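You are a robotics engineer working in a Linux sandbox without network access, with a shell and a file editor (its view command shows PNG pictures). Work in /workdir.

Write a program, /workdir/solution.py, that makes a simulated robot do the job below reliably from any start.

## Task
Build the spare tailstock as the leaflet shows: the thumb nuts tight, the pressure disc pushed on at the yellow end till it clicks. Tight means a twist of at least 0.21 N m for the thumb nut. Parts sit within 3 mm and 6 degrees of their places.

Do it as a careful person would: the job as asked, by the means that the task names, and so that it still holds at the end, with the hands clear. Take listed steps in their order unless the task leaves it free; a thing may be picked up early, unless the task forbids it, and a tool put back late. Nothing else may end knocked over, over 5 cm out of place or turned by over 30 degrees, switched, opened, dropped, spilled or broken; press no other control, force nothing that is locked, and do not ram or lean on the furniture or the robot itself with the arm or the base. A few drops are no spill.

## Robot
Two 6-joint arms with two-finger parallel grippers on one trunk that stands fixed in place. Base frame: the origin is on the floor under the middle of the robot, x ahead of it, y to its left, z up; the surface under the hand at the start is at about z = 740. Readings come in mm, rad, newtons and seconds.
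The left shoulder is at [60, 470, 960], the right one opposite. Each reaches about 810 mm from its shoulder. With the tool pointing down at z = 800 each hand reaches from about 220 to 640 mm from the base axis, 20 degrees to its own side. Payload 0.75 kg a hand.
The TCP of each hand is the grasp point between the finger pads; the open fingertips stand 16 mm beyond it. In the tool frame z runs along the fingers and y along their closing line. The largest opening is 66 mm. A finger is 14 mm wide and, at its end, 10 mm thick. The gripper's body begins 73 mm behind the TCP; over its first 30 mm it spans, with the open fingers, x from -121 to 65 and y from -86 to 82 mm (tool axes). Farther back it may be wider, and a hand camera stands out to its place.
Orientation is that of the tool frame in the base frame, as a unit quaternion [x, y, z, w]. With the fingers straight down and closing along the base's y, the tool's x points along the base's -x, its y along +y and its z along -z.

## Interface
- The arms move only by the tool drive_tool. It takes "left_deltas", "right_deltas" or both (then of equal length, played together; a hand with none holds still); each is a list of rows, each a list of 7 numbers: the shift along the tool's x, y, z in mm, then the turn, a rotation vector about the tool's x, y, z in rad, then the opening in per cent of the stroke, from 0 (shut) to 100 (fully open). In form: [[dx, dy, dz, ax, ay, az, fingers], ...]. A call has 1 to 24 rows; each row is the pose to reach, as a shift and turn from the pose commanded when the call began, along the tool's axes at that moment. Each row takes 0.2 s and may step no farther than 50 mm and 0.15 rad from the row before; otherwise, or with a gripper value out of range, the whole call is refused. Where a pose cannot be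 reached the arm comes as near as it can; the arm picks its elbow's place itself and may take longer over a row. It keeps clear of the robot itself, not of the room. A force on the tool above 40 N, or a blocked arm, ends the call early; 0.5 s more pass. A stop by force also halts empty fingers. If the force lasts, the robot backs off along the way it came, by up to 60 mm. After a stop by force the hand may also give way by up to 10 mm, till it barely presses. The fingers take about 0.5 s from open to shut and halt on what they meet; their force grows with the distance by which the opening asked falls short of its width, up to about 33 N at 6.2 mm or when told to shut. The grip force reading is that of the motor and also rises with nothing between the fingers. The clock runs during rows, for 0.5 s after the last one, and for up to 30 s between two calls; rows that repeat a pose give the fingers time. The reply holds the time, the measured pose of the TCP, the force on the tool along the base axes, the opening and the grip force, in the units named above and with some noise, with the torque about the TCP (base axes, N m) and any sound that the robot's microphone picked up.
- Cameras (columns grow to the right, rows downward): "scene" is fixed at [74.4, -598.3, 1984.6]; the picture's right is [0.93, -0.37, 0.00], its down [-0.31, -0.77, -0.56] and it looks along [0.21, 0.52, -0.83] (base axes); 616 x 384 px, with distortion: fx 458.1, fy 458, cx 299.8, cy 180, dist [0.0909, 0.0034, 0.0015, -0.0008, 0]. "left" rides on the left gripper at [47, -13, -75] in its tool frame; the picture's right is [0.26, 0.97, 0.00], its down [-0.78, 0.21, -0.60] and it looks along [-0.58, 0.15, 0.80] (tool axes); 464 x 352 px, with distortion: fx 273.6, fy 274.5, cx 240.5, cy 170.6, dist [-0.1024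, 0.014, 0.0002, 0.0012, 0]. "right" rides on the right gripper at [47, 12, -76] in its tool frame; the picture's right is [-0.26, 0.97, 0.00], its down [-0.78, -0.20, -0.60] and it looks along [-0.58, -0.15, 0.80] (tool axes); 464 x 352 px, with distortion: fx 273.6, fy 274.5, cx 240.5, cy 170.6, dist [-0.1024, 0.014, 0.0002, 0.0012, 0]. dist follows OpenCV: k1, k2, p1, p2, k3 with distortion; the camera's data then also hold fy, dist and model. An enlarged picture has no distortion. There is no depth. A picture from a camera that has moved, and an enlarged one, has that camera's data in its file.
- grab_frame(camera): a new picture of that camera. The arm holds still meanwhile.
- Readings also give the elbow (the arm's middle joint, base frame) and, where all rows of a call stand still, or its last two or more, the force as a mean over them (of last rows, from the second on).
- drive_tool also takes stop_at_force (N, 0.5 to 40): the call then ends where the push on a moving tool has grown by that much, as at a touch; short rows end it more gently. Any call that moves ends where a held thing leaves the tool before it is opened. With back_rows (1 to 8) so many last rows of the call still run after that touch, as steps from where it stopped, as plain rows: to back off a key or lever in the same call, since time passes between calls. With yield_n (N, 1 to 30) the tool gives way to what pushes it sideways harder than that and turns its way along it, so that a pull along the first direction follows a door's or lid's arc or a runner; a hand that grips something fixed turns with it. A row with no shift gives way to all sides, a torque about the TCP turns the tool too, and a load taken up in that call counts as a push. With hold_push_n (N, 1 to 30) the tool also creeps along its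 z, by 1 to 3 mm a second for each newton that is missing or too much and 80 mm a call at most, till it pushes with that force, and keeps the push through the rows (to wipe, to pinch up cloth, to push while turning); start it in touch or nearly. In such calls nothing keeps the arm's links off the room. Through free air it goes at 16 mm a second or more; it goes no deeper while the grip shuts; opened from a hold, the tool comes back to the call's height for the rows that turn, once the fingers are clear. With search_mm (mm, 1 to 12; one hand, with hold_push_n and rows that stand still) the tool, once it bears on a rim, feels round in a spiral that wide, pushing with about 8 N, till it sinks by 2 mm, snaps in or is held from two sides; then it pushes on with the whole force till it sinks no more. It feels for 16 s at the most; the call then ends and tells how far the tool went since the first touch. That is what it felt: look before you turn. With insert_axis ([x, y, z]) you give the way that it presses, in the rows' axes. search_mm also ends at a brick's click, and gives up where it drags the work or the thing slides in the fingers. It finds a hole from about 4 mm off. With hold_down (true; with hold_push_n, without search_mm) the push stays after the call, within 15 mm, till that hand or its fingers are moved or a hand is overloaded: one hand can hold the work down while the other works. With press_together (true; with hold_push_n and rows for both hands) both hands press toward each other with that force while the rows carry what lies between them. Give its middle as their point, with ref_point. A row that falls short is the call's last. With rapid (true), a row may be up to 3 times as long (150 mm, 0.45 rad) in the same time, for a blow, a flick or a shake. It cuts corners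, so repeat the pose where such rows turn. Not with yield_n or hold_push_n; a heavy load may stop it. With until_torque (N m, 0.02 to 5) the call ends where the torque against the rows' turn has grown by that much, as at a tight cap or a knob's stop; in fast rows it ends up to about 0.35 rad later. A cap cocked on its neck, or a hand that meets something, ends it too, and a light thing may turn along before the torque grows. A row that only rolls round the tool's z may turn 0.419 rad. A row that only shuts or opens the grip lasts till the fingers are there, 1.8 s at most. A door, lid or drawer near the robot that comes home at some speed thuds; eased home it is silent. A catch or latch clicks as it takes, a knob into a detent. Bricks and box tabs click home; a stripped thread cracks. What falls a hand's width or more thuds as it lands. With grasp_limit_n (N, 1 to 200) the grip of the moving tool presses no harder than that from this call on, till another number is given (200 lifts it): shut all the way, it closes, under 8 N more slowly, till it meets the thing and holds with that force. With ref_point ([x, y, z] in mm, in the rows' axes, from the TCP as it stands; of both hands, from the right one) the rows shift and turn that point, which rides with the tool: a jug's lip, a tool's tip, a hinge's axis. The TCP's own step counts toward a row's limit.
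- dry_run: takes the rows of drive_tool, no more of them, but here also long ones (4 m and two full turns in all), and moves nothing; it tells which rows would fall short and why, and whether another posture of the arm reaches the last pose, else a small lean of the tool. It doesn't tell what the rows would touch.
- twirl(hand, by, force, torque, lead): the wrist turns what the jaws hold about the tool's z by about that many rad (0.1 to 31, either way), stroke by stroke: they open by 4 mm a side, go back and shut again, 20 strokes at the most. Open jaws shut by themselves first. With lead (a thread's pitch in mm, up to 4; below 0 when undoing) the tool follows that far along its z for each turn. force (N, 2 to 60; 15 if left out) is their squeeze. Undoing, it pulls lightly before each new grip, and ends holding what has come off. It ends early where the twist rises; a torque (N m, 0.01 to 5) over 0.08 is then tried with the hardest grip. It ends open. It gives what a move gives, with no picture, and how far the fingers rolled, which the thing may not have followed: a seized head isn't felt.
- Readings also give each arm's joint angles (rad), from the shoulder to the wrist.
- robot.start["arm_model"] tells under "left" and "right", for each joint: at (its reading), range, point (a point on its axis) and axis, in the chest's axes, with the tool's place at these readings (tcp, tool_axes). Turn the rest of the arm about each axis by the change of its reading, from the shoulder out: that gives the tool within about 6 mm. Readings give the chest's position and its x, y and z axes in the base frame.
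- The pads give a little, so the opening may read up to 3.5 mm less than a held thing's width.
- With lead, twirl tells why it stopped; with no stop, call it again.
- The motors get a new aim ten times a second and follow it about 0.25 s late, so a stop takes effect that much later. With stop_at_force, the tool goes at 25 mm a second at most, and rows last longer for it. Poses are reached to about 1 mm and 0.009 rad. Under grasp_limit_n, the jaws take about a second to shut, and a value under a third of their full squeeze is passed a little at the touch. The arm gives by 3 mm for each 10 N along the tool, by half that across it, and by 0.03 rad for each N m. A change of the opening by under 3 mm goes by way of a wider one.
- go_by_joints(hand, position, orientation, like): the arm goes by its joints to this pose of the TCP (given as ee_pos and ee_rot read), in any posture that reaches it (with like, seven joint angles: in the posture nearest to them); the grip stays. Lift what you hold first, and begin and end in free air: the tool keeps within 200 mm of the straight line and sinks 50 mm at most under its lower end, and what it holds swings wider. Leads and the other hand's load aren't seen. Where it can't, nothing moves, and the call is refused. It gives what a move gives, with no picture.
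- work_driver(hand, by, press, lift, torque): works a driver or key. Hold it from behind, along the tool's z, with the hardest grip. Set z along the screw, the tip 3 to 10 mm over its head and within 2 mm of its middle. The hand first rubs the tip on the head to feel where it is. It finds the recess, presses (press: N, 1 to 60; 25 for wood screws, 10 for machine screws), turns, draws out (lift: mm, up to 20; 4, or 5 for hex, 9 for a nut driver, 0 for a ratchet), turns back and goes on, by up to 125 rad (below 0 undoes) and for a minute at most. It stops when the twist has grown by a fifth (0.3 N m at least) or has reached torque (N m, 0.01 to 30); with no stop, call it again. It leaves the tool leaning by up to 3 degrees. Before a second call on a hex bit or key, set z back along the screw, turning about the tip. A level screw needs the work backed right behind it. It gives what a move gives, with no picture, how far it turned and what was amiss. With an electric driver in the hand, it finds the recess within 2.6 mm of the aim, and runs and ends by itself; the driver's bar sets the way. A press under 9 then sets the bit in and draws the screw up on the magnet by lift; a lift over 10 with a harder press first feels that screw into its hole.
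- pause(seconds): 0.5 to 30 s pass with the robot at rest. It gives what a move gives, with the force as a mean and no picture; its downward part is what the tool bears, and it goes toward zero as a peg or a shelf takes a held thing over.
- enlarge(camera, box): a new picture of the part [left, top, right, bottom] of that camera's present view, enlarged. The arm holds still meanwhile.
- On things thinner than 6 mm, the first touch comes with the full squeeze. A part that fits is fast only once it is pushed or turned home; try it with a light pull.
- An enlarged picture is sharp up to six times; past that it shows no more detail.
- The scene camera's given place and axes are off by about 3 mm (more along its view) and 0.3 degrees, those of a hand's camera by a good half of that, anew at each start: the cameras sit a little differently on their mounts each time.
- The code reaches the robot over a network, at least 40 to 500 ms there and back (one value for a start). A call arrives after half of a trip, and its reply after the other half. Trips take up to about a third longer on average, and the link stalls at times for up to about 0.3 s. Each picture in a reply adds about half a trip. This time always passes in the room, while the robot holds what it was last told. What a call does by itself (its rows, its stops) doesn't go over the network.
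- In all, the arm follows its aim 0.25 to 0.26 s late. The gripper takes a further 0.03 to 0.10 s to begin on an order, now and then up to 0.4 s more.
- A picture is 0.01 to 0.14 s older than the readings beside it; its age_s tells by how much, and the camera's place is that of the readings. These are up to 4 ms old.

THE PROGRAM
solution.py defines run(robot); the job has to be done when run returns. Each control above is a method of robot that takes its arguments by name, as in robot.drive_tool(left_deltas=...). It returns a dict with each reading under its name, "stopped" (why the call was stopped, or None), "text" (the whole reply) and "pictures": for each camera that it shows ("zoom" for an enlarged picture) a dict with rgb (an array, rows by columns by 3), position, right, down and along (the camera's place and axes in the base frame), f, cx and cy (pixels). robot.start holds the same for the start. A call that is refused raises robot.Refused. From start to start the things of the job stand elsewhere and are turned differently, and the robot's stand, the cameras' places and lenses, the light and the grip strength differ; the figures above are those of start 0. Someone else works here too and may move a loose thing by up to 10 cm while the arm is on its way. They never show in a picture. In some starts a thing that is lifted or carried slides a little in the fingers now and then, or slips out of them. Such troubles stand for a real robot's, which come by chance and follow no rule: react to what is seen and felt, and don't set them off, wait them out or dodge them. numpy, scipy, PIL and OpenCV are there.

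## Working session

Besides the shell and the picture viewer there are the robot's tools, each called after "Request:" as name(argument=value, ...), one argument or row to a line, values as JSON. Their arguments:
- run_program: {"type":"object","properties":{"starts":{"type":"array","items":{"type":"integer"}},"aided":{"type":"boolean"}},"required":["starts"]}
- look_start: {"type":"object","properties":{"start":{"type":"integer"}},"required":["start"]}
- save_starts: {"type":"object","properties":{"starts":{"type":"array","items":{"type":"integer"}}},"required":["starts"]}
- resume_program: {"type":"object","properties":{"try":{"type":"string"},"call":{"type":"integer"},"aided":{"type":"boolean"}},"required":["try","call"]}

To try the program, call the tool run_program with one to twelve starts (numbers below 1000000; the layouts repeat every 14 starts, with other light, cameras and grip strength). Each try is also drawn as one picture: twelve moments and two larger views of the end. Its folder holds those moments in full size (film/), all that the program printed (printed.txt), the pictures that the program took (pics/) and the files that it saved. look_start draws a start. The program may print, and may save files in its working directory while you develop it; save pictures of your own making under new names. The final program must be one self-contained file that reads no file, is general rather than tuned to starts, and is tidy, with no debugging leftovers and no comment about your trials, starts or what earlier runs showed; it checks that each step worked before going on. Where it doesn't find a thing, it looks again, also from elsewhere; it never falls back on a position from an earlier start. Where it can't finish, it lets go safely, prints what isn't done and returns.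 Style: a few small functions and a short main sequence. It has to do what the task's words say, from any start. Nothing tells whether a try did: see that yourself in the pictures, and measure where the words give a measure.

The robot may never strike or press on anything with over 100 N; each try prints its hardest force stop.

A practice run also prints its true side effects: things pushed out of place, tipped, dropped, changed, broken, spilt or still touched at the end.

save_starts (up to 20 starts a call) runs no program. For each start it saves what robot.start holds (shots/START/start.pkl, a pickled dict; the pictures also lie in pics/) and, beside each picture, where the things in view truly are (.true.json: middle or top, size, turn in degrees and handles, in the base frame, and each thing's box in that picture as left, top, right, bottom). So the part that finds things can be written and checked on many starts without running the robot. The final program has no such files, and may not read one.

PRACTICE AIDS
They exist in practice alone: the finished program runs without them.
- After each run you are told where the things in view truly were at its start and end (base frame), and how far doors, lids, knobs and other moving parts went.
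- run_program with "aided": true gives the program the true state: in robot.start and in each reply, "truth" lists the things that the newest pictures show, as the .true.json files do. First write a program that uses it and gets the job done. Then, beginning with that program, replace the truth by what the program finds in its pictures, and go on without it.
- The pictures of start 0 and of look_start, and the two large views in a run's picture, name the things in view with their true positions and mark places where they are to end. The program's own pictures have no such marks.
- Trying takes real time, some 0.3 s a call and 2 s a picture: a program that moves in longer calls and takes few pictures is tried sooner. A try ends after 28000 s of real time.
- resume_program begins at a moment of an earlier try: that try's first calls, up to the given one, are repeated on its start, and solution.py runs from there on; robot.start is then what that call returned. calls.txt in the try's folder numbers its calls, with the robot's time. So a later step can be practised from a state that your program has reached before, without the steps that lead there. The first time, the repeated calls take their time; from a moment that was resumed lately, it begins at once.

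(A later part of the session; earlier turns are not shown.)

```bash
cd /workdir && cat src/a_geom.py src/b_parts.py src/c_sight.py
```

```text
from functools import cached_property, lru_cache
from itertools import product
from types import SimpleNamespace

import cv2
import numpy as np
from scipy.sparse.csgraph import dijkstra
from scipy.spatial import ConvexHull, KDTree
from scipy.spatial.distance import cdist
from scipy.spatial.transform import Rotation

# ------------------------------------------------------------------ poses and solids

X, Y, Z = np.eye(3)
HALF, FULL = np.pi, 2 * np.pi
RANDOM = np.random.default_rng(0)


def pose(shift=(0, 0, 0), turn=(0, 0, 0)):
    """A 4 x 4 pose from a shift (mm) and a rotation vector (rad)."""
    T = np.eye(4)
    T[:3, 3] = shift
    if any(turn):
        T[:3, :3] = cv2.Rodrigues(np.array(turn, float))[0]
    return T


def turned(axis, angle):
    return pose(turn=np.multiply(axis, angle))


def shifted(T, shift):
    return pose(shift) @ T


def inv(T):
    out = np.eye(4)
    out[:3, :3] = T[:3, :3].T
    out[:3, 3] = -T[:3, :3].T @ T[:3, 3]
    return out


def apply(T, points):
    return np.asarray(points) @ T[:3, :3].T + T[:3, 3]


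def twist(T):
    """Shift and rotation vector of a pose, as six numbers."""
    return np.r_[T[:3, 3], Rotation.from_matrix(T[:3, :3]).as_rotvec()]


def untwist(six):
    return pose(six[:3], six[3:])


def norm(v, axis=-1):
    return np.linalg.norm(v, axis=axis)


def unit(v):
    return v / np.maximum(np.linalg.norm(v, axis=-1, keepdims=True), 1e-9)


def box(xs, ys, zs):
    return np.array([(x, y, z) for x in xs for y in ys for z in zs], float)


def prism(outline, ys):
    """A convex outline of (x, z) points, drawn out along y."""
    return np.array([(x, y, z) for x, z in outline for y in ys], float)


def lathe(profile, at=(0, 0), sides=24):
    """A convex profile of (radius, height) points, spun round an upright axis."""
    rim = np.exp(2j * np.pi * np.arange(sides) / sides) * 2 / (1 + np.cos(np.pi / sides))
    return np.array([(at[0] + r * p.real, at[1] + r * p.imag, h) for r, h in profile for p in rim])


def both_sides(points, axis=0):
    return [points, points * (1 - 2 * np.eye(3)[axis])]


class Solid:
    """A union of convex pieces; each piece is given as (points, paint)."""

    def __init__(self, pieces):
        self.pieces = pieces
        self.vertices = np.vstack([points for points, _ in pieces])
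        self.splits = np.cumsum([len(points) for points, _ in pieces])[:-1]
        self.paints = np.array([paint for _, paint in pieces])
        planes, edges, normals, base = [], [], [], 0
        for points, _ in pieces:
            hull = ConvexHull(points)
            faces = hull.equations
            planes.append(faces[np.unique(faces.round(4) + 0.0, axis=0, return_index=True)[1]])
            for i, around in enumerate(hull.neighbors):
                for k, j in enumerate(around):
                    if j > i and faces[i, :3] @ faces[j, :3] < 0.99999:
                        edges.append(base + np.delete(hull.simplices[i], k))
                        normals.append(faces[[i, j], :3])
            base += len(points)
        self.planes = np.vstack(planes).astype(np.float32)
        self.owner = np.repeat(np.arange(len(planes)), [len(p) for p in planes])
        self.starts = np.flatnonzero(np.diff(self.owner, prepend=-1))
        self.edges, self.normals = np.array(edges), np.array(normals)
        self.sharp = np.sum(self.normals[:, 0] * self.normals[:, 1], 1) < 0.88
        self.centre = (self.vertices.min(0) + self.vertices.max(0)) / 2
        self.radius = norm(self.vertices - self.centre).max()

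    @cached_property
    def cloud(self):
        """Points all over the surface, crowded toward the edges."""
        triangles = np.vstack([points[ConvexHull(points).simplices] for points, _ in self.pieces])
        sides = triangles - np.roll(triangles, 1, 1)
        counts = norm(np.cross(sides[:, 0], sides[:, 1])) / 40 + norm(sides).max(1) / 20
        triangles = np.repeat(triangles, np.int32(counts + RANDOM.random(len(counts))), 0)
        return np.vstack([self.vertices, np.einsum('ni,nij->nj', RANDOM.dirichlet([0.4] * 3, len(triangles)), triangles)])

    @cached_property
    def corners(self):
        return self.vertices[ConvexHull(self.vertices).vertices]

    @cached_property
    def samples(self):
        return np.vstack([self.corners, RANDOM.permutation(self.cloud)[:80]])

    def bottom(self, T):
        return (self.vertices @ T[2, :3]).min() + T[2, 3]

    def cast(self, eye, rays):
        """Distance, face normal and paint where unit rays from the eye first meet the solid."""
        depth, normal, paint = np.full(len(rays), 1e6), np.zeros((len(rays), 3)), np.full(len(rays), -1)
        near = np.flatnonzero(norm(np.cross(rays, self.centre - eye)) < self.radius)
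        if len(near):
            slope = self.planes[:, :3] @ rays[near].T.astype(np.float32) + np.float32(1e-12)
            t = -(self.planes[:, :3] @ eye + self.planes[:, 3]).astype(np.float32)[:, None] / slope
            entries = np.where(slope < 0, t, np.float32(-1e9))
            entry = np.maximum.reduceat(entries, self.starts)
            leave = np.minimum.reduceat(np.where(slope < 0, np.float32(1e9), t), self.starts)
            entry[(entry > leave) | (entry < 0)] = 1e6
            piece = entry.argmin(0)
            depth[near] = entry.min(0)
            normal[near] = self.planes[np.where(self.owner[:, None] == piece, entries, -2e9).argmax(0), :3]
            paint[near] = self.paints[piece]
        return depth, normal, np.where(depth < 1e6, paint, -1)

    def outline(self, eye, step):
        """Points along the creases and contours that face the eye, as (edge's ends, share of the way)."""
        a, b = self.vertices[self.edges[:, 0]], self.vertices[self.edges[:, 1]]
        front = np.einsum('ijk,ik->ij', self.normals, eye - a) > 0
        shown = np.flatnonzero((front[:, 0] != front[:, 1]) | (self.sharp & front.any(1)))
        ends = np.cumsum(norm(np.cross(b[shown] - a[shown], unit(a[shown] - eye))))
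        along = np.arange(step / 2, ends[-1], step)
        which = np.searchsorted(ends, along)
        lengths = np.diff(ends, prepend=0)[which]
        return self.edges[shown[which]], (1 - (ends[which] - along) / lengths)[:, None]

    def clearance(self, points):
        """Roughly how far each point lies outside the solid."""
        heights = self.planes[:, :3] @ points.T.astype(np.float32) + self.planes[:, 3:]
        return np.maximum.reduceat(heights, self.starts).min(0)


# ------------------------------------------------------------------ the things on the bench

TABLE = 740.0
GREEN, GOLD, WOOD, DARK, STEEL, BORE, SHINY, UNSURE, NOTHING = *range(8), -1
STUDS = [(x, y) for y in (50, -50) for x in (45, -45)]
PLATE_TOP, STUD_TOP, AXIS = 15.3, 81.7, 52.3


def painted(paint, *pieces):
    return [(points, paint) for points in pieces]


def plate_pieces():
    studs = [lathe([(3.9, 5), (3.9, STUD_TOP - 0.9), (3, STUD_TOP)], at, 12) for at in STUDS]
    bolts = [lathe([(6.3, 5), (6.3, 21)], (x, 86.7), 12) for x in (-62, 62)]
    return (painted(STEEL, box((-79.8, 79.8), (-87.6, 100), (0, PLATE_TOP))) + painted(SHINY, *studs, *bolts)
            + painted(GOLD, box((-79.8, 79.8), (-103.8, -87.6), (0, PLATE_TOP))))


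def stud_holes(top):
    return painted(DARK, *both_sides(lathe([(4.9, -0.02), (4.9, top + 0.02)], (45, 0), 16)))


def block_pieces():
    foot = prism([(-70, 0), (70, 0), (70, 11.2), (60, 15.5), (-60, 15.5), (-70, 11.2)], (-14, 14))
    tower = prism([(18.3, 5), (60, 5), (60, 15.5), (58, 42), (20.1, 42), (18.3, 39.4)], (-14, 14))
    return painted(GREEN, foot, box((-19, 19), (-14, 14), (5, 19.7)), *both_sides(tower)) + stud_holes(42)


def shell_pieces():
    bore = [(10.65 * np.cos(a), 20.8 - 10.65 * np.sin(a)) for a in np.linspace(0, np.pi, 9)]
    bed = [prism([p, q, (p[0], 3.7), (q[0], 3.7)], (-18.6, 18.6)) for p, q in zip(bore, bore[1:])]
    cheek = prism([(10.65, 0), (19.15, 0), (23, 3.85), (23, 20.8), (10.65, 20.8)], (14.7, 18.6))
    flange = [*both_sides(cheek), box((-11, 11), (14.7, 18.6), (0, 5))]
    wall = box((10.65, 17.15), (-15, 15), (3.7, 20.8))
    return painted(GOLD, *bed, *both_sides(wall), *flange, *[p * [1, -1, 1] for p in flange])


def cap_pieces():
    ear = box((18, 58), (-14, 14), (0, 13.7))
    crown = prism([(36 * np.sin(a), 36 * np.cos(a) - 6) for a in np.radians(range(-60, 61, 15))], (-14, 14))
    nipple = [lathe([(r, 25), (r, top)], sides=12) for r, top in ((3.45, 32.3), (2.3, 37.4))]
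    return painted(GREEN, *both_sides(ear), crown) + painted(GOLD, *nipple) + stud_holes(13.7)


def nut_pieces():
    return (painted(STEEL, lathe([(8.4, 0), (8.4, 20)]), lathe([(13.6, 15), (13.6, 27)]))
            + painted(BORE, lathe([(5.1, -0.02), (5.1, 27.02)], sides=16)))


def spindle_pieces():
    collars = [lathe([(14, z - 4), (15, z - 3), (15, z + 3), (14, z + 4)]) for z in (-10.5, 41.5)]
    shaft = [lathe([(5.5, -92), (7, -90), (7, -70)]), lathe([(10, -76), (10, 92)])]
    return painted(DARK, *collars) + painted(SHINY, *shaft)


def disc_pieces():
    rim = lathe([(27, -11.5), (28, -10.5), (28, -0.5), (27, 0.5)], sides=32)
    return (painted(DARK, rim, lathe([(17, -3), (17, 17.5)], sides=32))
            + painted(STEEL, lathe([(15, -9), (15, -13.5), (11.2, -17.5)]))
            + painted(BORE, lathe([(8.7, 15), (8.7, 17.52)], sides=16)))


def board_pieces():
    pegs = [lathe([(3, 2), (3, 17)], (0, y), 8) for y in (-75, -25, 25, 75)]
    return painted(WOOD, box((-25, 25), (-100, 100), (0, 9))) + painted(UNSURE, *pegs)


FOUND, SET, BOTH = 1, 2, 3


class Kind(Solid):
    """A sort of thing: its shape and colours, how it may lie, and how it may be held.

    A lie is (tilt, span of distinct headings, whether a thing may be found so, set down so, or both).
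    A hold is (point between the pads, how far beyond the TCP that point is, closing direction, width, cost).
    """

    def __init__(self, name, pieces, count, colours, lies, holds=(), folds=2):
        super().__init__(pieces)
        self.name, self.count, self.colours, self.holds = name, count, colours, holds
        self.girth = int(np.sort(np.ptp(self.vertices, axis=0))[1] / 2)
        self.symmetries = np.array([turned(Z, FULL * k / folds) for k in range(folds)])
        tilted = [pose(turn=tilt) @ pose(-self.centre) for tilt, _, _ in lies]
        lies = [(shifted(T, Z * (TABLE - self.bottom(T))), *lie[1:]) for T, lie in zip(tilted, lies)]
        self.lies, self.rests = ([(T, span) for T, span, use in lies if use & wanted] for wanted in (FOUND, SET))


UPRIGHT, FLIPPED, ON_SIDE, ON_END, TOPPLING = 0 * X, HALF * X, -HALF / 2 * X, HALF / 2 * Y, -0.735 * HALF * X
PLATE = Kind('plate', plate_pieces(), 1, [STEEL, GOLD], [(UPRIGHT, FULL, FOUND)])
STAND = Kind('spindle rest', painted(WOOD, box((-30, 30), (-150, 150), (0, 9))), 1, [WOOD], [(UPRIGHT, HALF, FOUND)])
BOARD = Kind('nut board', board_pieces(), 1, [WOOD], [(UPRIGHT, HALF, FOUND)])
BLOCK = Kind('block', block_pieces(), 2, [GREEN],
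             [(UPRIGHT, HALF, BOTH), (ON_SIDE, FULL, BOTH), (FLIPPED, HALF, FOUND), (TOPPLING, FULL, SET)],
             [((0, 0, 13), 8, Y, 28, 0), *[((x, 0, 32), 8, X, 40.5, 3) for x in (-38.7, 38.7)],
              *[((x, 0, 21), 8, closing, 42, 9) for x in (-28, 28) for closing in (Z, -Z)]])
CAP = Kind('cap', cap_pieces(), 2, [GREEN],
           [(UPRIGHT, HALF, BOTH), (ON_SIDE, FULL, FOUND), (0.47 * ON_SIDE, FULL, SET), (TOPPLING, FULL, SET)],
           [((0, 0, 25.5), 9, Y, 28, 0), *[((x, 0, 12), 10, Y, 28, 6 + abs(x) / 10) for x in (-45, -22, 22, 45)],
            *[((x, -9.5, 6.85), 12, closing, 13.7, 3) for x in (-43, 43) for closing in (Z, -Z)]])
SHELL = Kind('shell', shell_pieces(), 4, [GOLD],
             [(UPRIGHT, HALF, BOTH), (FLIPPED, HALF, BOTH), (ON_SIDE, FULL, BOTH), (ON_END, FULL, BOTH)],
             [((0, 0, 10.5), 9, Y, 37.2, 0), ((0, 0, 7), 9, X, 34.3, 0), ((0, 0, 12), 9, X, 34.3, 0.2),
              *[((x, 0, z), 10, Y, 37.2, 3) for x in (-12, 12) for z in (7, 13.8)],
              *[((0, y, z), 10, X, 46, 4) for y in (-13, 13) for z in (7, 13.8)]])
DISC = Kind('disc', disc_pieces(), 1, [STEEL], [(ON_SIDE, FULL, BOTH), (UPRIGHT, 0, FOUND), (FLIPPED, 0, BOTH)],
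            [((0, 0, -5.5), 10, X, 56, 0)], 36)
SPINDLE = Kind('spindle', spindle_pieces(), 1, [STEEL], [(ON_SIDE, FULL, BOTH)], [((0, 0, 8), 8, X, 20, 0)], 36)
NUT = Kind('nut', nut_pieces(), 4, [STEEL],
           [(UPRIGHT, 0, BOTH), (FLIPPED, 0, FOUND), (ON_SIDE, FULL, BOTH), (0.79 * ON_SIDE, FULL, FOUND)],
           [((0, 0, 23.5), 8, X, 27.2, 0), ((0, 0, 20), 10, X, 27.2, 0.3), ((0, 0, 4), 10, X, 16.8, 0.5)], 24)
MASS = {BLOCK: 0.3, CAP: 0.15, SHELL: 0.1, DISC: 0.18, SPINDLE: 0.48, NUT: 0.07}
ON_STAND = {SPINDLE: (0, 44, 33), DISC: (0, -117, 37)}
FIXTURES = [PLATE, STAND, BOARD]
KINDS = [*FIXTURES, BLOCK, CAP, SHELL, DISC, SPINDLE, NUT]

STROKE = 66.1


@lru_cache
def hand(width, padded=False):
    """The hand in the tool's frame, open by this much; padded, with room to spare round the fingertips."""
    finger = np.vstack([box((-1.3, 8.4), (0, 2.4), [15.6]), box((-15.8, 16.6), (3.9, 20), [-25])])
    if padded:
        finger = np.vstack([finger, box((-7, 8.4), (0, 10), [15.6])])
    knuckle = np.vstack([box((-16.5, 17.5), (3, 21), [-24]), box((-26, 31), (4, 28), (-43, -57)),
                         box((-21, 22), (5, 28), [-72])])
    palm = [box((-22, 22), (-84, 84), (-102, -72)), box((-40, 24), (-25, 25), (-205, -100)),
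            box((20, 66), (-27, 27), (-92, -66)),
            prism([(-40, -135), (-90, -135), (-127, -110), (-113, -86), (-40, -100)], (-24, 24))]
    solid = Solid(painted(DARK, *both_sides(finger + Y * width / 2, 1))
                  + painted(UNSURE, *both_sides(knuckle + Y * width / 2, 1), *palm))
    solid.sharp[:] = False
    return solid


UPPER_ARM = Solid(painted(UNSURE, box((-45, 45), (-50, 50), (-100, 240)), box((-45, 105), (-60, 60), (230, 345))))
FOREARM = Solid(painted(UNSURE, box((-45, 320), (-45, 45), (-35, 35))))
DECK_EDGE = box((180, 155), range(-600, 601, 8), (836, 810))


class Seat:
    """A place in the tailstock: its pose on the plate and the way that a part comes from.

    entries: how far out along that way the part meets something; home: how far it slides on by itself;
    play: how far aside it may then be; sweeps: radii within which to feel for an entry; on: seats it has to suit.
    """

    def __init__(self, name, kind, place, tilt=UPRIGHT, way=Z, entries=(), home=2.5, play=2.8, sweeps=(3.5, 5), on=()):
        self.name, self.kind, self.pose, self.way, self.thing = name, kind, pose(place, tilt), way, None
        self.entries, self.home, self.play, self.sweeps, self.on = entries, home, play, sweeps, on


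BLOCKS = [Seat('a block', BLOCK, (0, y, PLATE_TOP), entries=[66.4]) for y in (-50, 50)]
LOWER = [Seat('a lower shell', SHELL, (0, y, AXIS - 20.8), entries=[25.8], on=[below])
         for y, below in zip((-50, 50), BLOCKS)]
SHAFT = Seat('the spindle', SPINDLE, (0, -15.5, AXIS), ON_SIDE, entries=[15], on=LOWER)
UPPER_SHELLS = [Seat('an upper shell', SHELL, (0, y, AXIS + 20.8), FLIPPED, entries=[15, 5], on=[below])
                for y, below in zip((-50, 50), BLOCKS)]
CAPS = [Seat('a cap', CAP, (0, y, 58.3), entries=[23.4, 14.8], on=[below]) for y, below in zip((-50, 50), UPPER_SHELLS)]
NUTS = [Seat('a thumb nut', NUT, (x, y, 72), entries=[9.7], home=8.8, play=1.5) for x, y in STUDS]
END = Seat('the pressure disc', DISC, (0, -108.5, AXIS), ON_SIDE, -Y, entries=[13], home=9.5, sweeps=[2], on=[SHAFT])
SEATS = [*BLOCKS, *LOWER, SHAFT, *UPPER_SHELLS, *CAPS, *NUTS, END]


# ------------------------------------------------------------------ what is known, and how well

class Belief:
    """The errors of all joint readings, camera mounts and poses of things, kept by one Kalman filter."""

    def __init__(self, slots=30):
        self.mean, self.cov = np.zeros(6 * slots), np.zeros((6 * slots, 6 * slots))
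        self.free = [slice(6 * i, 6 * i + 6) for i in range(slots)]

    def renew(self, slot, spread, keep=0.0):
        """Forget the six errors in this slot, all but the given share."""
        self.mean[slot] *= keep
        self.cov[slot] *= keep
        self.cov[:, slot] *= keep
        self.cov[slot, slot] += np.diag(np.square(spread)) * (1 - keep ** 2)


def loose(shift, turn):
    return np.repeat([shift, turn], 3)


def flat(shift, turn, height=0.1):
    return np.array([shift, shift, height, 0.001, 0.001, turn])


class Body:
    """A thing or a camera that stands in the room or rides on a parent, at a pose that is not known exactly."""

    def __init__(self, belief, kind=None):
        self.belief, self.kind, self.slot = belief, kind, belief.free.pop()
        self.local, self.parent, self.odd = None, None, False

    def put(self, local, spread, parent=None):
        self.local, self.parent, self.odd = local, parent, False
        self.pivot = apply(local, self.kind.centre) if self.kind else local[:3, 3]
        self.belief.renew(self.slot, spread)
        return self

    def loosen(self, spread):
        """Allow for a small unseen move."""
        self.belief.cov[self.slot, self.slot] += np.diag(np.square(spread))

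    @property
    def base(self):
        return self.parent.pose if self.parent else np.eye(4)

    @property
    def pose(self):
        error = self.belief.mean[self.slot]
        return self.base @ pose(self.pivot + error[:3], error[3:]) @ shifted(self.local, -self.pivot)

    @property
    def centre(self):
        return apply(self.pose, self.kind.centre)

    def motion(self, about):
        """How each error of the belief shifts and turns this body at the given point."""
        out = self.parent.motion(about) if self.parent else np.zeros((6, len(self.belief.mean)))
        base = self.base
        axes = base[:3, :3]
        out[:3, self.slot] = np.c_[axes, np.cross(axes.T, about - apply(base, self.pivot)).T]
        out[3:, self.slot] = np.c_[0 * axes, axes]
        return out


# ------------------------------------------------------------------ pictures

TRUST = np.array([1, 1, 0.7, 1, 1, 1, 0.3, 0, 1])
TINTED = np.eye(9, 4)


def frame_of(picture):
    u, _, v = np.linalg.svd(np.c_[picture['right'], picture['down'], picture['along']])
    T = pose(picture['position'])
    T[:3, :3] = u @ v
    return T


def lens_of(picture):
    return np.array([[picture['f'], 0, picture['cx'] - 0.5],
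                     [0, picture.get('fy', picture['f']), picture['cy'] - 0.5], [0, 0, 1]])


def project(lens, points):
    pixels = points @ lens.T
    return pixels[..., :2] / np.maximum(pixels[..., 2:], 1e-3)


def on_level(frame, lens, pixels, height):
    """Where the rays of these pixels meet a level plane."""
    rays = np.c_[pixels, np.ones(len(pixels))] @ (frame[:3, :3] @ np.linalg.inv(lens)).T
    return frame[:3, 3] + rays * (height - frame[2, 3]) / np.minimum(rays[:, 2:], -1e-3)


def hues(colours):
    return np.log(colours[..., ::2].clip(1) / colours[..., 1:2].clip(1))


def bench_colour(picture):
    """The commonest hue where this camera looks at the bench, at a standard brightness."""
    rgb = cv2.blur(np.float32(picture['rgb']), (5, 5))
    rows, columns = np.nonzero(rgb.mean(2) > 60)
    spots = on_level(frame_of(picture), lens_of(picture), np.c_[columns, rows], TABLE)
    colours = rgb[rows, columns][(abs(spots[:, :2] - [450, 0]) < [200, 600]).all(1)]
    alike = (norm(hues(colours) - hue) < 0.03 for hue in hues(colours[::len(colours) // 60 + 1]))
    colour = np.median(colours[max(alike, key=np.sum)], 0)
    return colour * 140 / colour[1]


def exposure(rgb, colour):
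    """How much brighter than the given colour the bench is in this picture."""
    rgb = cv2.blur(np.float32(rgb), (5, 5))[::4, ::4]
    bench = rgb[(norm(hues(rgb) - hues(colour)) < 0.035) & (rgb[..., 1] > 0.5 * colour[1])]
    return np.percentile(bench[:, 1], 65) / colour[1] if len(bench) > 200 else 1


def ramp(values, low, high):
    return np.clip((values - low) / (high - low), 0, 1)


class View:
    """One picture, with what is needed to lay the outlines of solids over it."""

    def __init__(self, picture, camera, aim=np.eye(4)):
        self.camera, self.aim, self.lens = camera, aim, lens_of(picture)
        self.rgb = np.float32(picture['rgb'] / exposure(picture['rgb'], camera.colour))
        self.size = np.array(self.rgb.shape[1::-1])
        self.image = cv2.GaussianBlur(np.sqrt(self.rgb.clip(0) / 255), (0, 0), 0.6)
        shade = np.log((255 * self.image ** 2 + 10) / np.float32(camera.colour + 10))
        red, green, blue = cv2.split(shade)
        gold = (ramp(green - blue + 0.12 * ramp(green, 0.17, 0.27), 0.26, 0.38)
                * ramp(red - green + 0.2 * ramp(green, 0.15, 0.3), 0.02, 0.08))
        self.tints = cv2.merge([ramp(green - red, 0.07, 0.19) * ramp(green - blue, -0.35, -0.15), gold,
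                                ramp(red - green, 0.06, 0.13) * (1 - gold), ramp(green, 0, -1.3)])
        self.cool, self.light, self.fields = (blue - red) * (1 - self.tints[..., GREEN]), green, []

    @property
    def frame(self):
        return self.camera.pose @ self.aim

    def pixels(self, points):
        return project(self.lens, apply(inv(self.frame), points))

    def field(self, level):
        """Gradients of the tints and the run of all edges, blurred by 2 ** level pixels."""
        if not self.fields:
            across, down = (cv2.Sobel(self.image, -1, *order) / 8 for order in ((1, 0), (0, 1)))
            run = np.dstack([(across ** 2 - down ** 2).sum(2), 2 * (across * down).sum(2)])
            run *= 0.4 / (norm(run)[..., None] + 0.025 ** 2)
            slopes = [cv2.Sobel(self.tints, -1, *order) / 8 for order in ((1, 0), (0, 1))]
            self.fields = [cv2.GaussianBlur(np.dstack([*slopes, run]), (0, 0), 0.8)]
            self.fields.append(cv2.GaussianBlur(self.fields[0], (0, 0), 1.6) * 2)
        while len(self.fields) <= level:
            self.fields.append(cv2.GaussianBlur(self.fields[-1], (0, 0), 3)[::2, ::2] * 2)
        return self.fields[level], 2 ** max(level - 1, 0)

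    def edges(self, solid, placed, others, about, step=4):
        """The visible edges of a placed solid: their pixels, normals, paints and flow under a small motion."""
        frame = self.frame
        T = inv(frame) @ placed
        eye = inv(T)[:3, 3]
        ends, share = solid.outline(eye, step * max(norm(eye - solid.centre), 80) / self.lens[0, 0])
        a, b = apply(T, solid.vertices[ends[:, 0]]), apply(T, solid.vertices[ends[:, 1]])
        points = a + (b - a) * share
        pixel = project(self.lens, points)
        inside = (points[:, 2] > 10) & (pixel > 3).all(1) & (pixel < self.size - 4).all(1)
        points, pixel, side = points[inside], pixel[inside], unit(np.cross(points, b - a)[inside])
        rays = unit(np.vstack([points + 0.08 * side, points - 0.08 * side])) @ frame[:3, :3].T
        depth, normal, paint = first_hits(frame[:3, 3], rays, [(solid, placed), *others])
        depth, normal, paint = depth.reshape(2, -1) - norm(points), normal.reshape(2, -1, 3), paint.reshape(2, -1)
        differ = (abs(depth[0] - depth[1]) > 2) | (np.sum(normal[0] * normal[1], 1) < 0.88) | (paint[0] != paint[1])
        weight = TRUST[paint].min(0)
        shown = differ & (depth.max(0) > -0.6) & (abs(depth.min(0)) < 4) & (weight > 0)
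        points, pixel = points[shown], pixel[shown]
        slope = (self.lens[:2] - pixel[:, :, None] * Z) / points[:, 2, None, None] @ frame[:3, :3].T
        lever = apply(frame, points) - about
        return SimpleNamespace(pixel=pixel, normal=unit(side[shown, :2]), paint=paint.T[shown], weight=weight[shown],
                               flow=np.dstack([slope, np.cross(lever[:, None], slope)]),
                               scale=self.lens[0, 0] / points[:, 2])

    def peaks(self, edges, reach):
        """Along each edge's normal: where the picture has edges, and how well their colours suit."""
        steps = np.arange(-reach - 2, reach + 2.1, 0.5)
        spots = np.float32(edges.pixel[:, None] + steps[:, None] * edges.normal[:, None])
        along = np.float32(edges.normal[:, None, ::-1] * [1.2, -1.2])
        image = sum(cv2.remap(self.image, spots + k * along, None, cv2.INTER_CUBIC, None, cv2.BORDER_REPLICATE)
                    for k in (-1, 0, 1)) / 3
        slope = norm(image[:, 4:-2] - image[:, 2:-4])
        before, here, after = slope[:, :-2], slope[:, 1:-1], slope[:, 2:]
        peak = (here > before) & (here >= after)
        place = steps[4:-4] + peak * 0.25 * (after - before) / np.maximum(2 * here - after - before, 1e-6)
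        tints = cv2.remap(self.tints, spots, None, cv2.INTER_LINEAR, None, cv2.BORDER_REPLICATE)
        ahead, behind = TINTED[edges.paint[:, 0]][:, None], TINTED[edges.paint[:, 1]][:, None]
        change = np.sum((tints[:, 8:] - tints[:, :-8]) * (ahead - behind), 2)
        same = np.sum(np.minimum(tints[:, 8:], tints[:, :-8]) * ahead, 2)
        plain = 1 - np.minimum(tints[:, 8:], tints[:, :-8])[..., :3].max(2)
        suits = np.where((ahead != behind).any(2), ramp(change, 0, 0.3), np.where(ahead.any(2), ramp(same, 0, 0.5), plain))
        return place, peak * suits * here ** 2 / (here ** 2 + 0.03 ** 2)

    def search(self, edges, spread, draws=400):
        """The small motion within this spread that lays the edges best over the picture, and its merit."""
        some = slice(None, None, len(edges.pixel) // 120 + 1)
        pixel, normal, paint, weight = edges.pixel[some], edges.normal[some], edges.paint[some], edges.weight[some]
        change = TINTED[paint[:, 0]] - TINTED[paint[:, 1]]
        run = np.c_[normal[:, 0] ** 2 - normal[:, 1] ** 2, 2 * normal.prod(1)] * np.where(change.any(1), 0.3, 1)[:, None]
        wish = np.float32(np.c_[change * normal[:, :1], change * normal[:, 1:], run] * (weight / weight.sum())[:, None])
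        root = np.linalg.cholesky(spread)
        flow = edges.flow[some].reshape(-1, 6) @ root
        _, sweep, turn = np.linalg.svd(flow / len(pixel) ** 0.5, full_matrices=False)
        root, flow = root @ turn.T, np.float32(flow @ turn.T)
        top = int(np.clip(np.log2(sweep[0] / 3), 0, 3))
        tries = RANDOM.normal(size=(draws, 6)) * 1.2
        for level in (top, *range(top, -1, -1), 0):
            field, shrink = self.field(level)
            spots = np.int32((np.float32(tries) @ flow.T + np.float32(pixel.ravel())) / shrink + 0.5)
            index = spots[:, 1::2].clip(0, len(field) - 1) * field.shape[1] + spots[:, ::2].clip(0, field.shape[1] - 1)
            merit = 2.5 * field.reshape(-1, 10).take(index, 0).reshape(len(tries), -1) @ wish.ravel()
            order = np.argsort(np.sum(tries ** 2, 1) / 100 - merit)
            best = tries[order[:draws // 16]]
            stir = RANDOM.normal(size=(7 * len(best), 6)) * np.minimum(0.5, 0.6 * 2 ** level / (sweep + 1e-6))
            tries = np.vstack([best, np.repeat(best, 7, 0) + stir])
        return root @ best[0], merit[order[0]]


def first_hits(eye, rays, solids):
    depth, normal, paint = np.full(len(rays), 1e6), np.zeros((len(rays), 3)), np.full(len(rays), NOTHING)
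    for solid, T in solids:
        near, facing, colour = solid.cast(apply(inv(T), eye), rays @ T[:3, :3])
        nearer = near < depth
        depth[nearer], normal[nearer], paint[nearer] = near[nearer], facing[nearer] @ T[:3, :3].T, colour[nearer]
    return depth, normal, paint


def nearest_edges(place, strength, shift, blur):
    pull = strength * np.exp(-0.5 * ((place - shift[:, None]) / blur) ** 2)
    total = pull.sum(1)
    return (pull * place).sum(1) / (total + 1e-9), total / (total + 0.15)


def fit(view, body, others, enough=0.45, search=True):
    """Lay a body over the picture and, if enough of its edges agree, learn from it.

    Gives the share of the edges that agree, how many were in sight, and the pose found.
    """
    belief = body.belief
    before, about = belief.mean.copy(), body.centre
    link = body.motion(about) - view.camera.motion(about)
    ray = about - view.frame[:3, 3]
    bias = np.hypot(0.15, 0.6 * norm(ray) / view.lens[0, 0]) / body.kind.radius
    size_error = np.r_[ray * bias, 0, 0, 0]
    spread = link @ belief.cov @ link.T + np.diag(loose(0.12, bias) ** 2) + np.outer(size_error, size_error)
    gain = belief.cov @ link.T
    for blurs in [None] * search + [(2.5, 2, 1.5, 1.2), (1.2, 1, 0.8, 0.8)]:
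        edges = view.edges(body.kind, body.pose, others, about)
        if edges.weight.sum() < 8:
            belief.mean = before
            return SimpleNamespace(share=0, seen=0, pose=body.pose)
        moved, step = link @ (belief.mean - before), np.zeros(6)
        if blurs is None:
            if np.einsum('nij,jk,nik', edges.flow, spread, edges.flow) / len(edges.flow) > 2 ** 2:
                step = view.search(edges, spread, 800)[0]
        else:
            rows = np.einsum('ni,nij->nj', edges.normal, edges.flow)
            peaks = view.peaks(edges, int(3 * blurs[0] + 1))
            for blur in blurs:
                shift, agree = nearest_edges(*peaks, rows @ step, blur)
                weight = agree * edges.weight
                weight *= min(0.5, 30 / (weight.sum() + 1e-9)) / (0.4 ** 2 + (0.2 * edges.scale) ** 2)
                told = (rows.T * weight) @ rows
                step = np.linalg.solve(np.eye(6) + spread @ told, spread @ rows.T @ (weight * shift) - moved)
        belief.mean = before + gain @ np.linalg.solve(spread, moved + step)
    result = SimpleNamespace(share=np.average(agree, weights=edges.weight), seen=edges.weight.sum(), pose=body.pose)
    if result.share >= enough:
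        belief.cov -= gain @ told @ np.linalg.solve(np.eye(6) + spread @ told, gain.T)
        belief.cov = (belief.cov + belief.cov.T) / 2
    else:
        belief.mean = before
    return result
```

```bash
cd /workdir && cat src/d_arm.py src/e_bench.py
```

```text
# ------------------------------------------------------------------ the arms

UPPER, FORE, WRIST, KINK = np.hypot(300, 59.55), 300.0, 199.7, np.arctan2(59.55, 300)
LINKS = [(np.eye(4), Z), (np.eye(4), Y), (pose((59.55, 0, 300), -HALF / 2 * Y), Y),
         (pose(200 * X), X), (pose(100 * X), Y), (pose(104.7 * X), X)]
FLANGE = pose(95 * X, HALF / 2 * Y)
LIMITS = np.array([[-2.9, -1.7, 0.1, -2.9, 0.25, -2.9], [2.9, 1.17, 2.6, 2.9, 2.1, 2.9]])
FULL_REACH, CLEAR_HEIGHT = 601, TABLE + 125
EASY_BURDEN, FULL_BURDEN = 1130, 1205
DOWN = turned(Y, HALF)


class Trouble(Exception):
    """Something that keeps a step from being done."""


class Slipped(Exception):
    """The held part has left the fingers."""


def link_frames(shoulder, q):
    """The frames of the six links and of the tool."""
    frames = [pose(shoulder)]
    for (link, axis), angle in zip(LINKS, q):
        frames.append(frames[-1] @ link @ turned(axis, angle))
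    return np.array([*frames[1:], frames[-1] @ FLANGE])


def solve(shoulder, T):
    """Joint angles for one or many tool poses, or as near as the arm reaches, and the reach that each asks for."""
    wrist = T[..., :3, 3] - WRIST * T[..., :3, 2] - shoulder
    reach, waist = norm(wrist), np.arctan2(wrist[..., 1], wrist[..., 0])
    bend = np.arccos((reach.clip(50, FULL_REACH) ** 2 - UPPER ** 2 - FORE ** 2) / (2 * UPPER * FORE))
    lean = np.arccos(wrist[..., 2] / reach) - np.arctan2(FORE * np.sin(bend), UPPER + FORE * np.cos(bend))
    outward = np.stack([np.cos(waist), np.sin(waist), 0 * waist], -1)
    along = np.sin(lean + bend)[..., None] * outward + np.cos(lean + bend)[..., None] * Z
    across = np.cross(Z, outward)
    M = np.stack([along, across, np.cross(along, across)], -2) @ T[..., :3, :3]
    return np.stack([waist, lean - KINK, bend + KINK, np.arctan2(M[..., 1, 2], -M[..., 2, 2]),
                     np.arccos(M[..., 0, 2].clip(-1, 1)), np.arctan2(M[..., 0, 1], -M[..., 0, 0])], -1), reach


def levers(q):
    """How far the elbow, the wrist and the tool stand out from the shoulder."""
    _, lean, bend, roll, pitch, _ = np.moveaxis(q, -1, 0)
    hand_out = np.cos(pitch) * np.sin(lean + bend) + np.sin(pitch) * np.cos(roll) * np.cos(lean + bend)
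    return np.cumsum([UPPER * np.sin(lean + KINK), FORE * np.sin(lean + bend), WRIST * hand_out], 0)


def burden(q, mass):
    """The moment (kg mm) that the shoulder bears with this mass in the hand."""
    elbow, wrist, tool = levers(q)
    return 0.86 * elbow + 0.84 * wrist + (0.37 + mass) * tool


def pieces_of(six, shift, turn):
    return int(max(norm(six[:3]) / shift, norm(six[3:]) / turn)) + 1


def straight(start, end, step=35):
    """Poses along a straight way, without the first."""
    way = twist(inv(start) @ end)
    count = pieces_of(way, step, 0.1)
    return [start @ untwist(way * (k + 1) / count) for k in range(count)]


class Arm:
    """One arm: where its tool truly is, and moves that allow for the errors and the friction of its joints."""

    def __init__(self, bench, side):
        self.bench, self.robot, self.belief, self.side = bench, bench.robot, bench.belief, side
        self.sign = 1 if side == 'left' else -1
        self.shoulder, self.senses = np.array([60, 470 * self.sign, 960]), [-self.sign, 1, 1, -self.sign, 1, -self.sign]
        self.offsets, self.slack = self.belief.free.pop(), self.belief.free.pop()
        self.belief.renew(self.offsets, np.full(6, 0.035))
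        self.q, self.opening, self.held, self.parked, self.clicked = np.zeros(6), 100, None, False, False
        self.learnt, self.doubt = np.zeros(15), np.diag(np.repeat([3, 0.004, 0.002], [3, 6, 6]) ** 2)
        self.read(self.robot.start)
        self.lose_command()
        picture = self.robot.start['pictures'][side]
        self.camera = Camera(bench, side).put(inv(self.pose) @ frame_of(picture), loose(2, 0.005), self)

    def read(self, reply):
        q = np.delete(reply[f'{self.side}_joint angles'], 2) * self.senses
        self.belief.renew(self.slack, np.full(6, 0.002), 0.97 * np.exp(-norm(q - self.q) / 0.4))
        self.q, self.width, self.reply = q, reply[f'{self.side}_gripper_width'], reply

    @property
    def error(self):
        return self.belief.mean[self.offsets] + self.belief.mean[self.slack]

    @property
    def frames(self):
        return cached_frames(tuple(self.shoulder), tuple(self.q + self.error))

    @property
    def pose(self):
        return self.frames[-1]

    @property
    def centre(self):
        return self.pose[:3, 3]

    @property
    def kind(self):
        return hand(round(self.width * 2) / 2)

    @property
    def mass(self):
        return MASS[self.held.kind] if self.held else 0

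    @property
    def torque(self):
        """The twist with which the wrist turns the hand about its own axis."""
        return -self.pose[:3, 2] @ self.reply[f'{self.side}_moment']

    def solids(self):
        return [(self.kind, self.pose), (UPPER_ARM, self.frames[1]), (FOREARM, self.frames[2])]

    def motion(self, about):
        axes = np.array([frame[:3, :3] @ axis for frame, (_, axis) in zip(self.frames, LINKS)])
        out = np.zeros((6, len(self.belief.mean)))
        out[:, self.offsets] = out[:, self.slack] = np.c_[np.cross(axes, about - self.frames[:6, :3, 3]), axes].T
        return out

    def loosen(self, spread):
        self.belief.cov[self.slack, self.slack] += np.diag(np.square(spread))

    def joints(self, T):
        """The readings at which the tool is truly at this pose."""
        return solve(self.shoulder, np.array(T))[0] - self.error

    def aim(self, q, way=0):
        """The command that brings the joints to these readings when they move that way (1, -1, or 0 at rest)."""
        elbow, _, tool = levers(q)
        sag = np.array([0, 0.031 * burden(q, 1.8 * self.mass) - 1, 5 + 0.033 * self.mass * (tool - elbow), 0, 2, 0]) / 1000
        friction = np.array([2.5, 7.5 + 0.015 * burden(q, self.mass), 9, 3, 5, 3]) / 1000
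        shift, lift, drag = np.split(self.learnt, [3, 9])
        return shifted(link_frames(self.shoulder, q - sag + lift + way * (friction + drag))[-1], shift)

    def learn(self, miss, way, distance):
        """Put the miss of the joints down to a shift of the aim, to their sag and to their friction."""
        J = self.motion(self.centre)[:, self.offsets]
        miss, causes = J @ miss, np.c_[np.eye(6, 3), J, J * way]
        noise = np.diag(loose(0.7, 0.004) ** 2) + (J * np.where(way, 0.001, 0.01) ** 2) @ J.T
        jump = max(miss[:3] @ miss[:3] - 9, 0.05)
        self.doubt += np.diag(np.repeat([jump, 0.002 ** 2 * min(distance, 1), 0.0002 ** 2], [3, 6, 6]))
        gain = self.doubt @ causes.T @ np.linalg.inv(causes @ self.doubt @ causes.T + noise)
        self.learnt, self.doubt = self.learnt - gain @ miss, self.doubt - gain @ causes @ self.doubt

    def lose_command(self):
        self.command, self.adrift = self.aim(self.q), True

    def regain_command(self):
        """Rise a little, in free air, and so make the commanded pose a known one again."""
        q = self.joints(shifted(self.pose, 25 * Z)).clip(*LIMITS)
        T, like = self.aim(q), np.insert(q * self.senses, 2, 0).tolist()
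        try:
            self.read(self.robot.go_by_joints(hand=self.side, position=T[:3, 3].tolist(), like=like,
                                              orientation=Rotation.from_matrix(T[:3, :3]).as_quat().tolist()))
            self.command, self.adrift = T, False
        except self.robot.Refused:
            pass

    def send(self, commands, **options):
        """Go through commanded poses, in rows as short as they need to be."""
        rows = []
        for T in commands:
            last = rows[-1] if rows else self.command
            way = twist(inv(last) @ T)
            count = pieces_of(way, 48, 0.14)
            rows += [last @ untwist(way * (k + 1) / count) for k in range(count)]
        return self.play(rows, **options)

    def play(self, rows, **options):
        """Play rows, given as commanded poses; tells whether they ran to their end."""
        for first in range(0, len(rows), 24):
            deltas = [[*twist(inv(self.command) @ T).tolist(), self.opening] for T in rows[first:first + 24]]
            try:
                self.read(self.robot.drive_tool(**{f'{self.side}_deltas': deltas}, **options))
            except self.robot.Refused:
                return False
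            self.command, self.parked = rows[first:first + 24][-1], False
            self.clicked |= 'snap' in self.reply['text'] or 'click' in self.reply['text']
            self.adrift |= 'out of reach' in self.reply['text'] or self.q[4] < 0
            short = 'out of reach' in self.reply['text'] and norm((self.command - self.aim(self.q))[:3, 3]) > 15
            if self.reply['stopped']:
                self.command, self.adrift = link_frames(self.shoulder, self.q)[-1], True
            elif short:
                self.lose_command()
            if self.held and (self.width < 8 or 'left the tool' in self.reply['text']):
                raise Slipped
            if self.reply['stopped'] or short:
                return False
        return True

    def paced(self, path):
        """The path within the joints' ranges, in shorter steps where the shoulder lifts near its strength."""
        out = [self.q]
        for q in np.clip(path, *LIMITS):
            stride = 0.008 + 0.0004 * max(FULL_BURDEN - burden(q, self.mass), 0)
            out += list(np.linspace(out[-1], q, int(max(out[-1][1] - q[1], 0) / stride) + 2)[1:])
        return out[1:]

    def follow(self, path, learn=True, **options):
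        """Go through these joint readings, leading each joint by its friction, and come to rest without strain."""
        path = self.paced(path)
        steps = np.diff([self.q, *path], axis=0)
        ways = np.sign(steps) * (abs(steps) > 0.001 / len(path))
        commands = [self.aim(q, way) for q, way in zip(path, ways)]
        done = self.send([*commands, commands[-1], self.aim(path[-1])], **options)
        miss, distance = self.q - path[-1], abs(steps).sum(0).max()
        if done and learn and abs(miss).max() < 0.1:
            self.learn(miss, ways[-1], distance)
        return done

    def line(self, *poses, step=20, **options):
        legs = [straight(a, b, step) for a, b in zip([self.pose, *poses], poses)]
        return self.follow(self.joints(sum(legs, [])), **options)

    def settle(self, T, way, within):
        """Come to a pose in free air along a way; if it is missed sideways, draw back and come again."""
        for attempt in range(4):
            if not self.line(*[shifted(T, -8 * way)] * bool(attempt), T, step=5):
                return False
            if norm(np.cross(self.centre - T[:3, 3], way)) < within * (1 + attempt / 4):
                break
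        return True

    def raised(self, T):
        """This pose, lifted till the hand clears all that stands on the bench.

        A part would tumble and roll far after a high fall, so it goes only as high as the things near it need.
        """
        points, level = apply(T, self.kind.vertices), CLEAR_HEIGHT
        if self.held:
            points = np.vstack([points, apply(T @ inv(self.pose) @ self.held.pose, self.held.kind.samples)])
            cloud = self.bench.cloud(but=self.held)[::7]
            ground = (cloud[:, 2:] - np.maximum(cdist(cloud[:, :2], points[:, :2]) - 45, 0)).max(0)
            level = np.minimum(ground.clip(TABLE + 20) + 22 + 40 * self.mass, CLEAR_HEIGHT)
        return shifted(T, Z * max(0, (level - points[:, 2]).max()))

    def travel(self, T):
        """Go to a pose with the other arm out of the way; after a stop, try once more, higher up."""
        for other in self.bench.arms:
            if other is not self and not other.parked and not self.bench.parking:
                other.park()
        return self.cross(T, 0) or self.cross(T, 40)

    def cross(self, T, extra):
        """Go up, over and down to a pose; where the hand has to turn, it does so away from the leaflet."""
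        if self.adrift and (self.raised(self.pose)[2, 3] < self.centre[2] + 5 or self.line(self.raised(self.pose))):
            self.regain_command()
        ends = [shifted(self.raised(end), extra * Z) for end in (self.pose, T)]
        turning = norm(twist(inv(self.pose) @ T)[3:]) > 0.4 or norm(self.centre - T[:3, 3]) > 200
        inner = [shifted(end, X * min(0, 500 - end[0, 3]) * turning) for end in ends]
        first, last = self.joints(inner)
        count = int(max(abs(last - first) / [0.075, 0.09, 0.12, 0.12, 0.12, 0.11])) + 1
        over = [link_frames(self.shoulder, q + self.error)[-1] for q in np.linspace(first, last, count + 1)]
        legs = [(self.pose, ends[0]), (ends[0], inner[0]), (inner[1], ends[1]), (ends[1], T)]
        up, back, out, down = [straight(a, b) if norm((a - b)[:3, 3]) > 1 else [] for a, b in legs]
        return self.follow(self.joints([*up, *map(self.raised, back + over[1:] + out), *down]))

    def park(self):
        """Go aside to where the arm hides least of the bench from the fixed camera."""
        def hiding(T):
            points = link_frames(self.shoulder, solve(self.shoulder, T)[0])[[1, 2, 4, 6], :3, 3]
            points = np.linspace(points[:-1], points[1:], 5).reshape(-1, 3)
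            eye = self.bench.camera.pose[:3, 3]
            spots = eye + (points - eye) * (eye[2] - TABLE) / np.maximum(eye[2] - points[:, 2:], 50)
            return np.maximum(0, 110 - (abs(spots[:, :2] - [450, 40]) - [230, 560]).max(1)).sum()

        poses = [pose(self.shoulder, Z * self.sign * waist) @ pose((out, 0, -40)) @ DOWN
                 for waist, out in product((0.8, 1.1, 1.4, 1.7), (300, 380, 460))]
        self.bench.parking = True
        self.travel(min(poses, key=hiding))
        self.bench.parking, self.parked = False, True

    def sweep(self, T, way, radius):
        """Bear lightly toward a pose that something blocks, and circle about it, so that the load finds its way."""
        across = unit(np.cross(way, X))
        angles = np.linspace(0, 1.25 * FULL, 21)[:, None]
        circle = np.minimum(1, 0.35 + angles / 2) * (np.cos(angles) * across + np.sin(angles) * np.cross(way, across))
        self.follow(self.joints([shifted(T, radius * shift) for shift in circle]), learn=False)

    def roll(self, angle, step, **options):
        """Turn the hand about its own axis; tells whether it ran to its end."""
        count = int(abs(angle) / step) + 1
        return self.play([self.command @ turned(Z, angle * (k + 1) / count) for k in range(count)], **options)

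    def grip(self, width):
        self.opening = float(np.clip(100 * width / STROKE, 0, 100))
        self.send([self.command] * 3)


cached_frames = lru_cache(8)(link_frames)


# ------------------------------------------------------------------ the bench and its cameras

class Camera(Body):
    def __init__(self, bench, name):
        super().__init__(bench.belief)
        self.robot, self.name, self.first = bench.robot, name, bench.robot.start['pictures'][name]
        self.size, self.colour = np.array(self.first['rgb'].shape[1::-1]), None

    def pixels(self, points):
        """Where points lie in the camera's own, distorted picture."""
        points = apply(inv(self.pose), points)
        plane = (points[:, :2] / points[:, 2:].clip(1)).clip(-1.2, 1.2)
        plane *= 1 + self.first['dist'][0] * norm(plane)[:, None] ** 2
        return project(lens_of(self.first), np.c_[plane, np.ones(len(plane))])

    def picture(self, points=None):
        """An enlarged picture that holds these points, as far as they are in view; else the whole view."""
        low, high = np.zeros(2), self.size
        if points is not None:
            pixels = self.pixels(points).clip(0, self.size)
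            half = self.size * np.clip((np.ptp(pixels, axis=0) / self.size).max(), 1 / 6, 1) / 2
            middle = ((pixels.min(0) + pixels.max(0)) / 2).clip(half, self.size - half)
            low, high = middle - half, middle + half
        corners = np.r_[low, high].round().astype(int).tolist()
        picture = self.robot.enlarge(camera=self.name, box=corners)['pictures']['zoom']
        if self.colour is None:
            self.colour = bench_colour(picture)
        frame = self.pose
        return dict(picture, position=frame[:3, 3], right=frame[:3, 0], down=frame[:3, 1], along=frame[:3, 2])

    def look(self, thing=None):
        """A new view, narrowed to a thing if one is given."""
        points = thing and apply(thing.pose, thing.kind.corners + 8 * unit(thing.kind.corners - thing.kind.centre))
        return View(self.picture(points), self)


class Bench:
    """The robot, the things on the bench and all that is known of them."""

    def __init__(self, robot):
        self.robot, self.belief, self.parking, self.front = robot, Belief(), False, None
        self.decoys, self.mishaps, self.upset = [], [], set()
        self.things = [Body(self.belief, kind) for kind in KINDS for _ in range(kind.count)]
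        self.plate = self.things[0]
        self.camera = Camera(self, 'scene')
        self.camera.put(frame_of(self.camera.first), np.zeros(6))
        self.arms = [Arm(self, side) for side in ('left', 'right')]

    def known(self, *kinds):
        return [thing for thing in self.things if thing.local is not None and thing.kind in (kinds or KINDS)]

    def missing(self, *kinds):
        return [thing for thing in self.things if thing.local is None and thing.kind in kinds]

    def lying(self, *kinds):
        """The known parts that are neither held nor built in."""
        return [thing for thing in self.known(*kinds) if not thing.parent and thing.kind not in FIXTURES]

    def letdowns(self, point):
        """How often a part has seemed to be at this point, to no avail."""
        return sum(norm(spot - point) < 30 for spot in self.decoys)

    def nearer_arm(self, point):
        return min(self.arms, key=lambda arm: norm(point - arm.shoulder))

    def solids(self, but=None):
        placed = [(thing.kind, thing.pose) for thing in self.known() if thing is not but]
        return placed + [solid for arm in self.arms if arm is not but for solid in arm.solids()]

    def cloud(self, but=None):
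        """Points on all that a hand has to keep clear of."""
        return np.vstack([DECK_EDGE, *(apply(thing.pose, thing.kind.cloud) for thing in self.known() if thing is not but)])

    def fit(self, view, body, **options):
        return fit(view, body, self.solids(but=body), **options)

    def measure(self, view, body, spread, mover=None):
        """Fit a body after a move, its own or another's, of about this size or several times as much.

        Tells whether the body was found.
        """
        belief = self.belief
        tries = [(0.5, belief.mean, belief.cov)]
        for scale in (1, 5, 10):
            belief.mean, belief.cov = tries[0][1].copy(), tries[0][2].copy()
            (mover or body).loosen(scale * spread)
            tries.append((self.fit(view, body, enough=0).share - scale / 250, belief.mean, belief.cov))
            if tries[-1][0] > 0.7:
                break
        merit, belief.mean, belief.cov = max(tries, key=lambda entry: entry[0])
        return merit > 0.5
```

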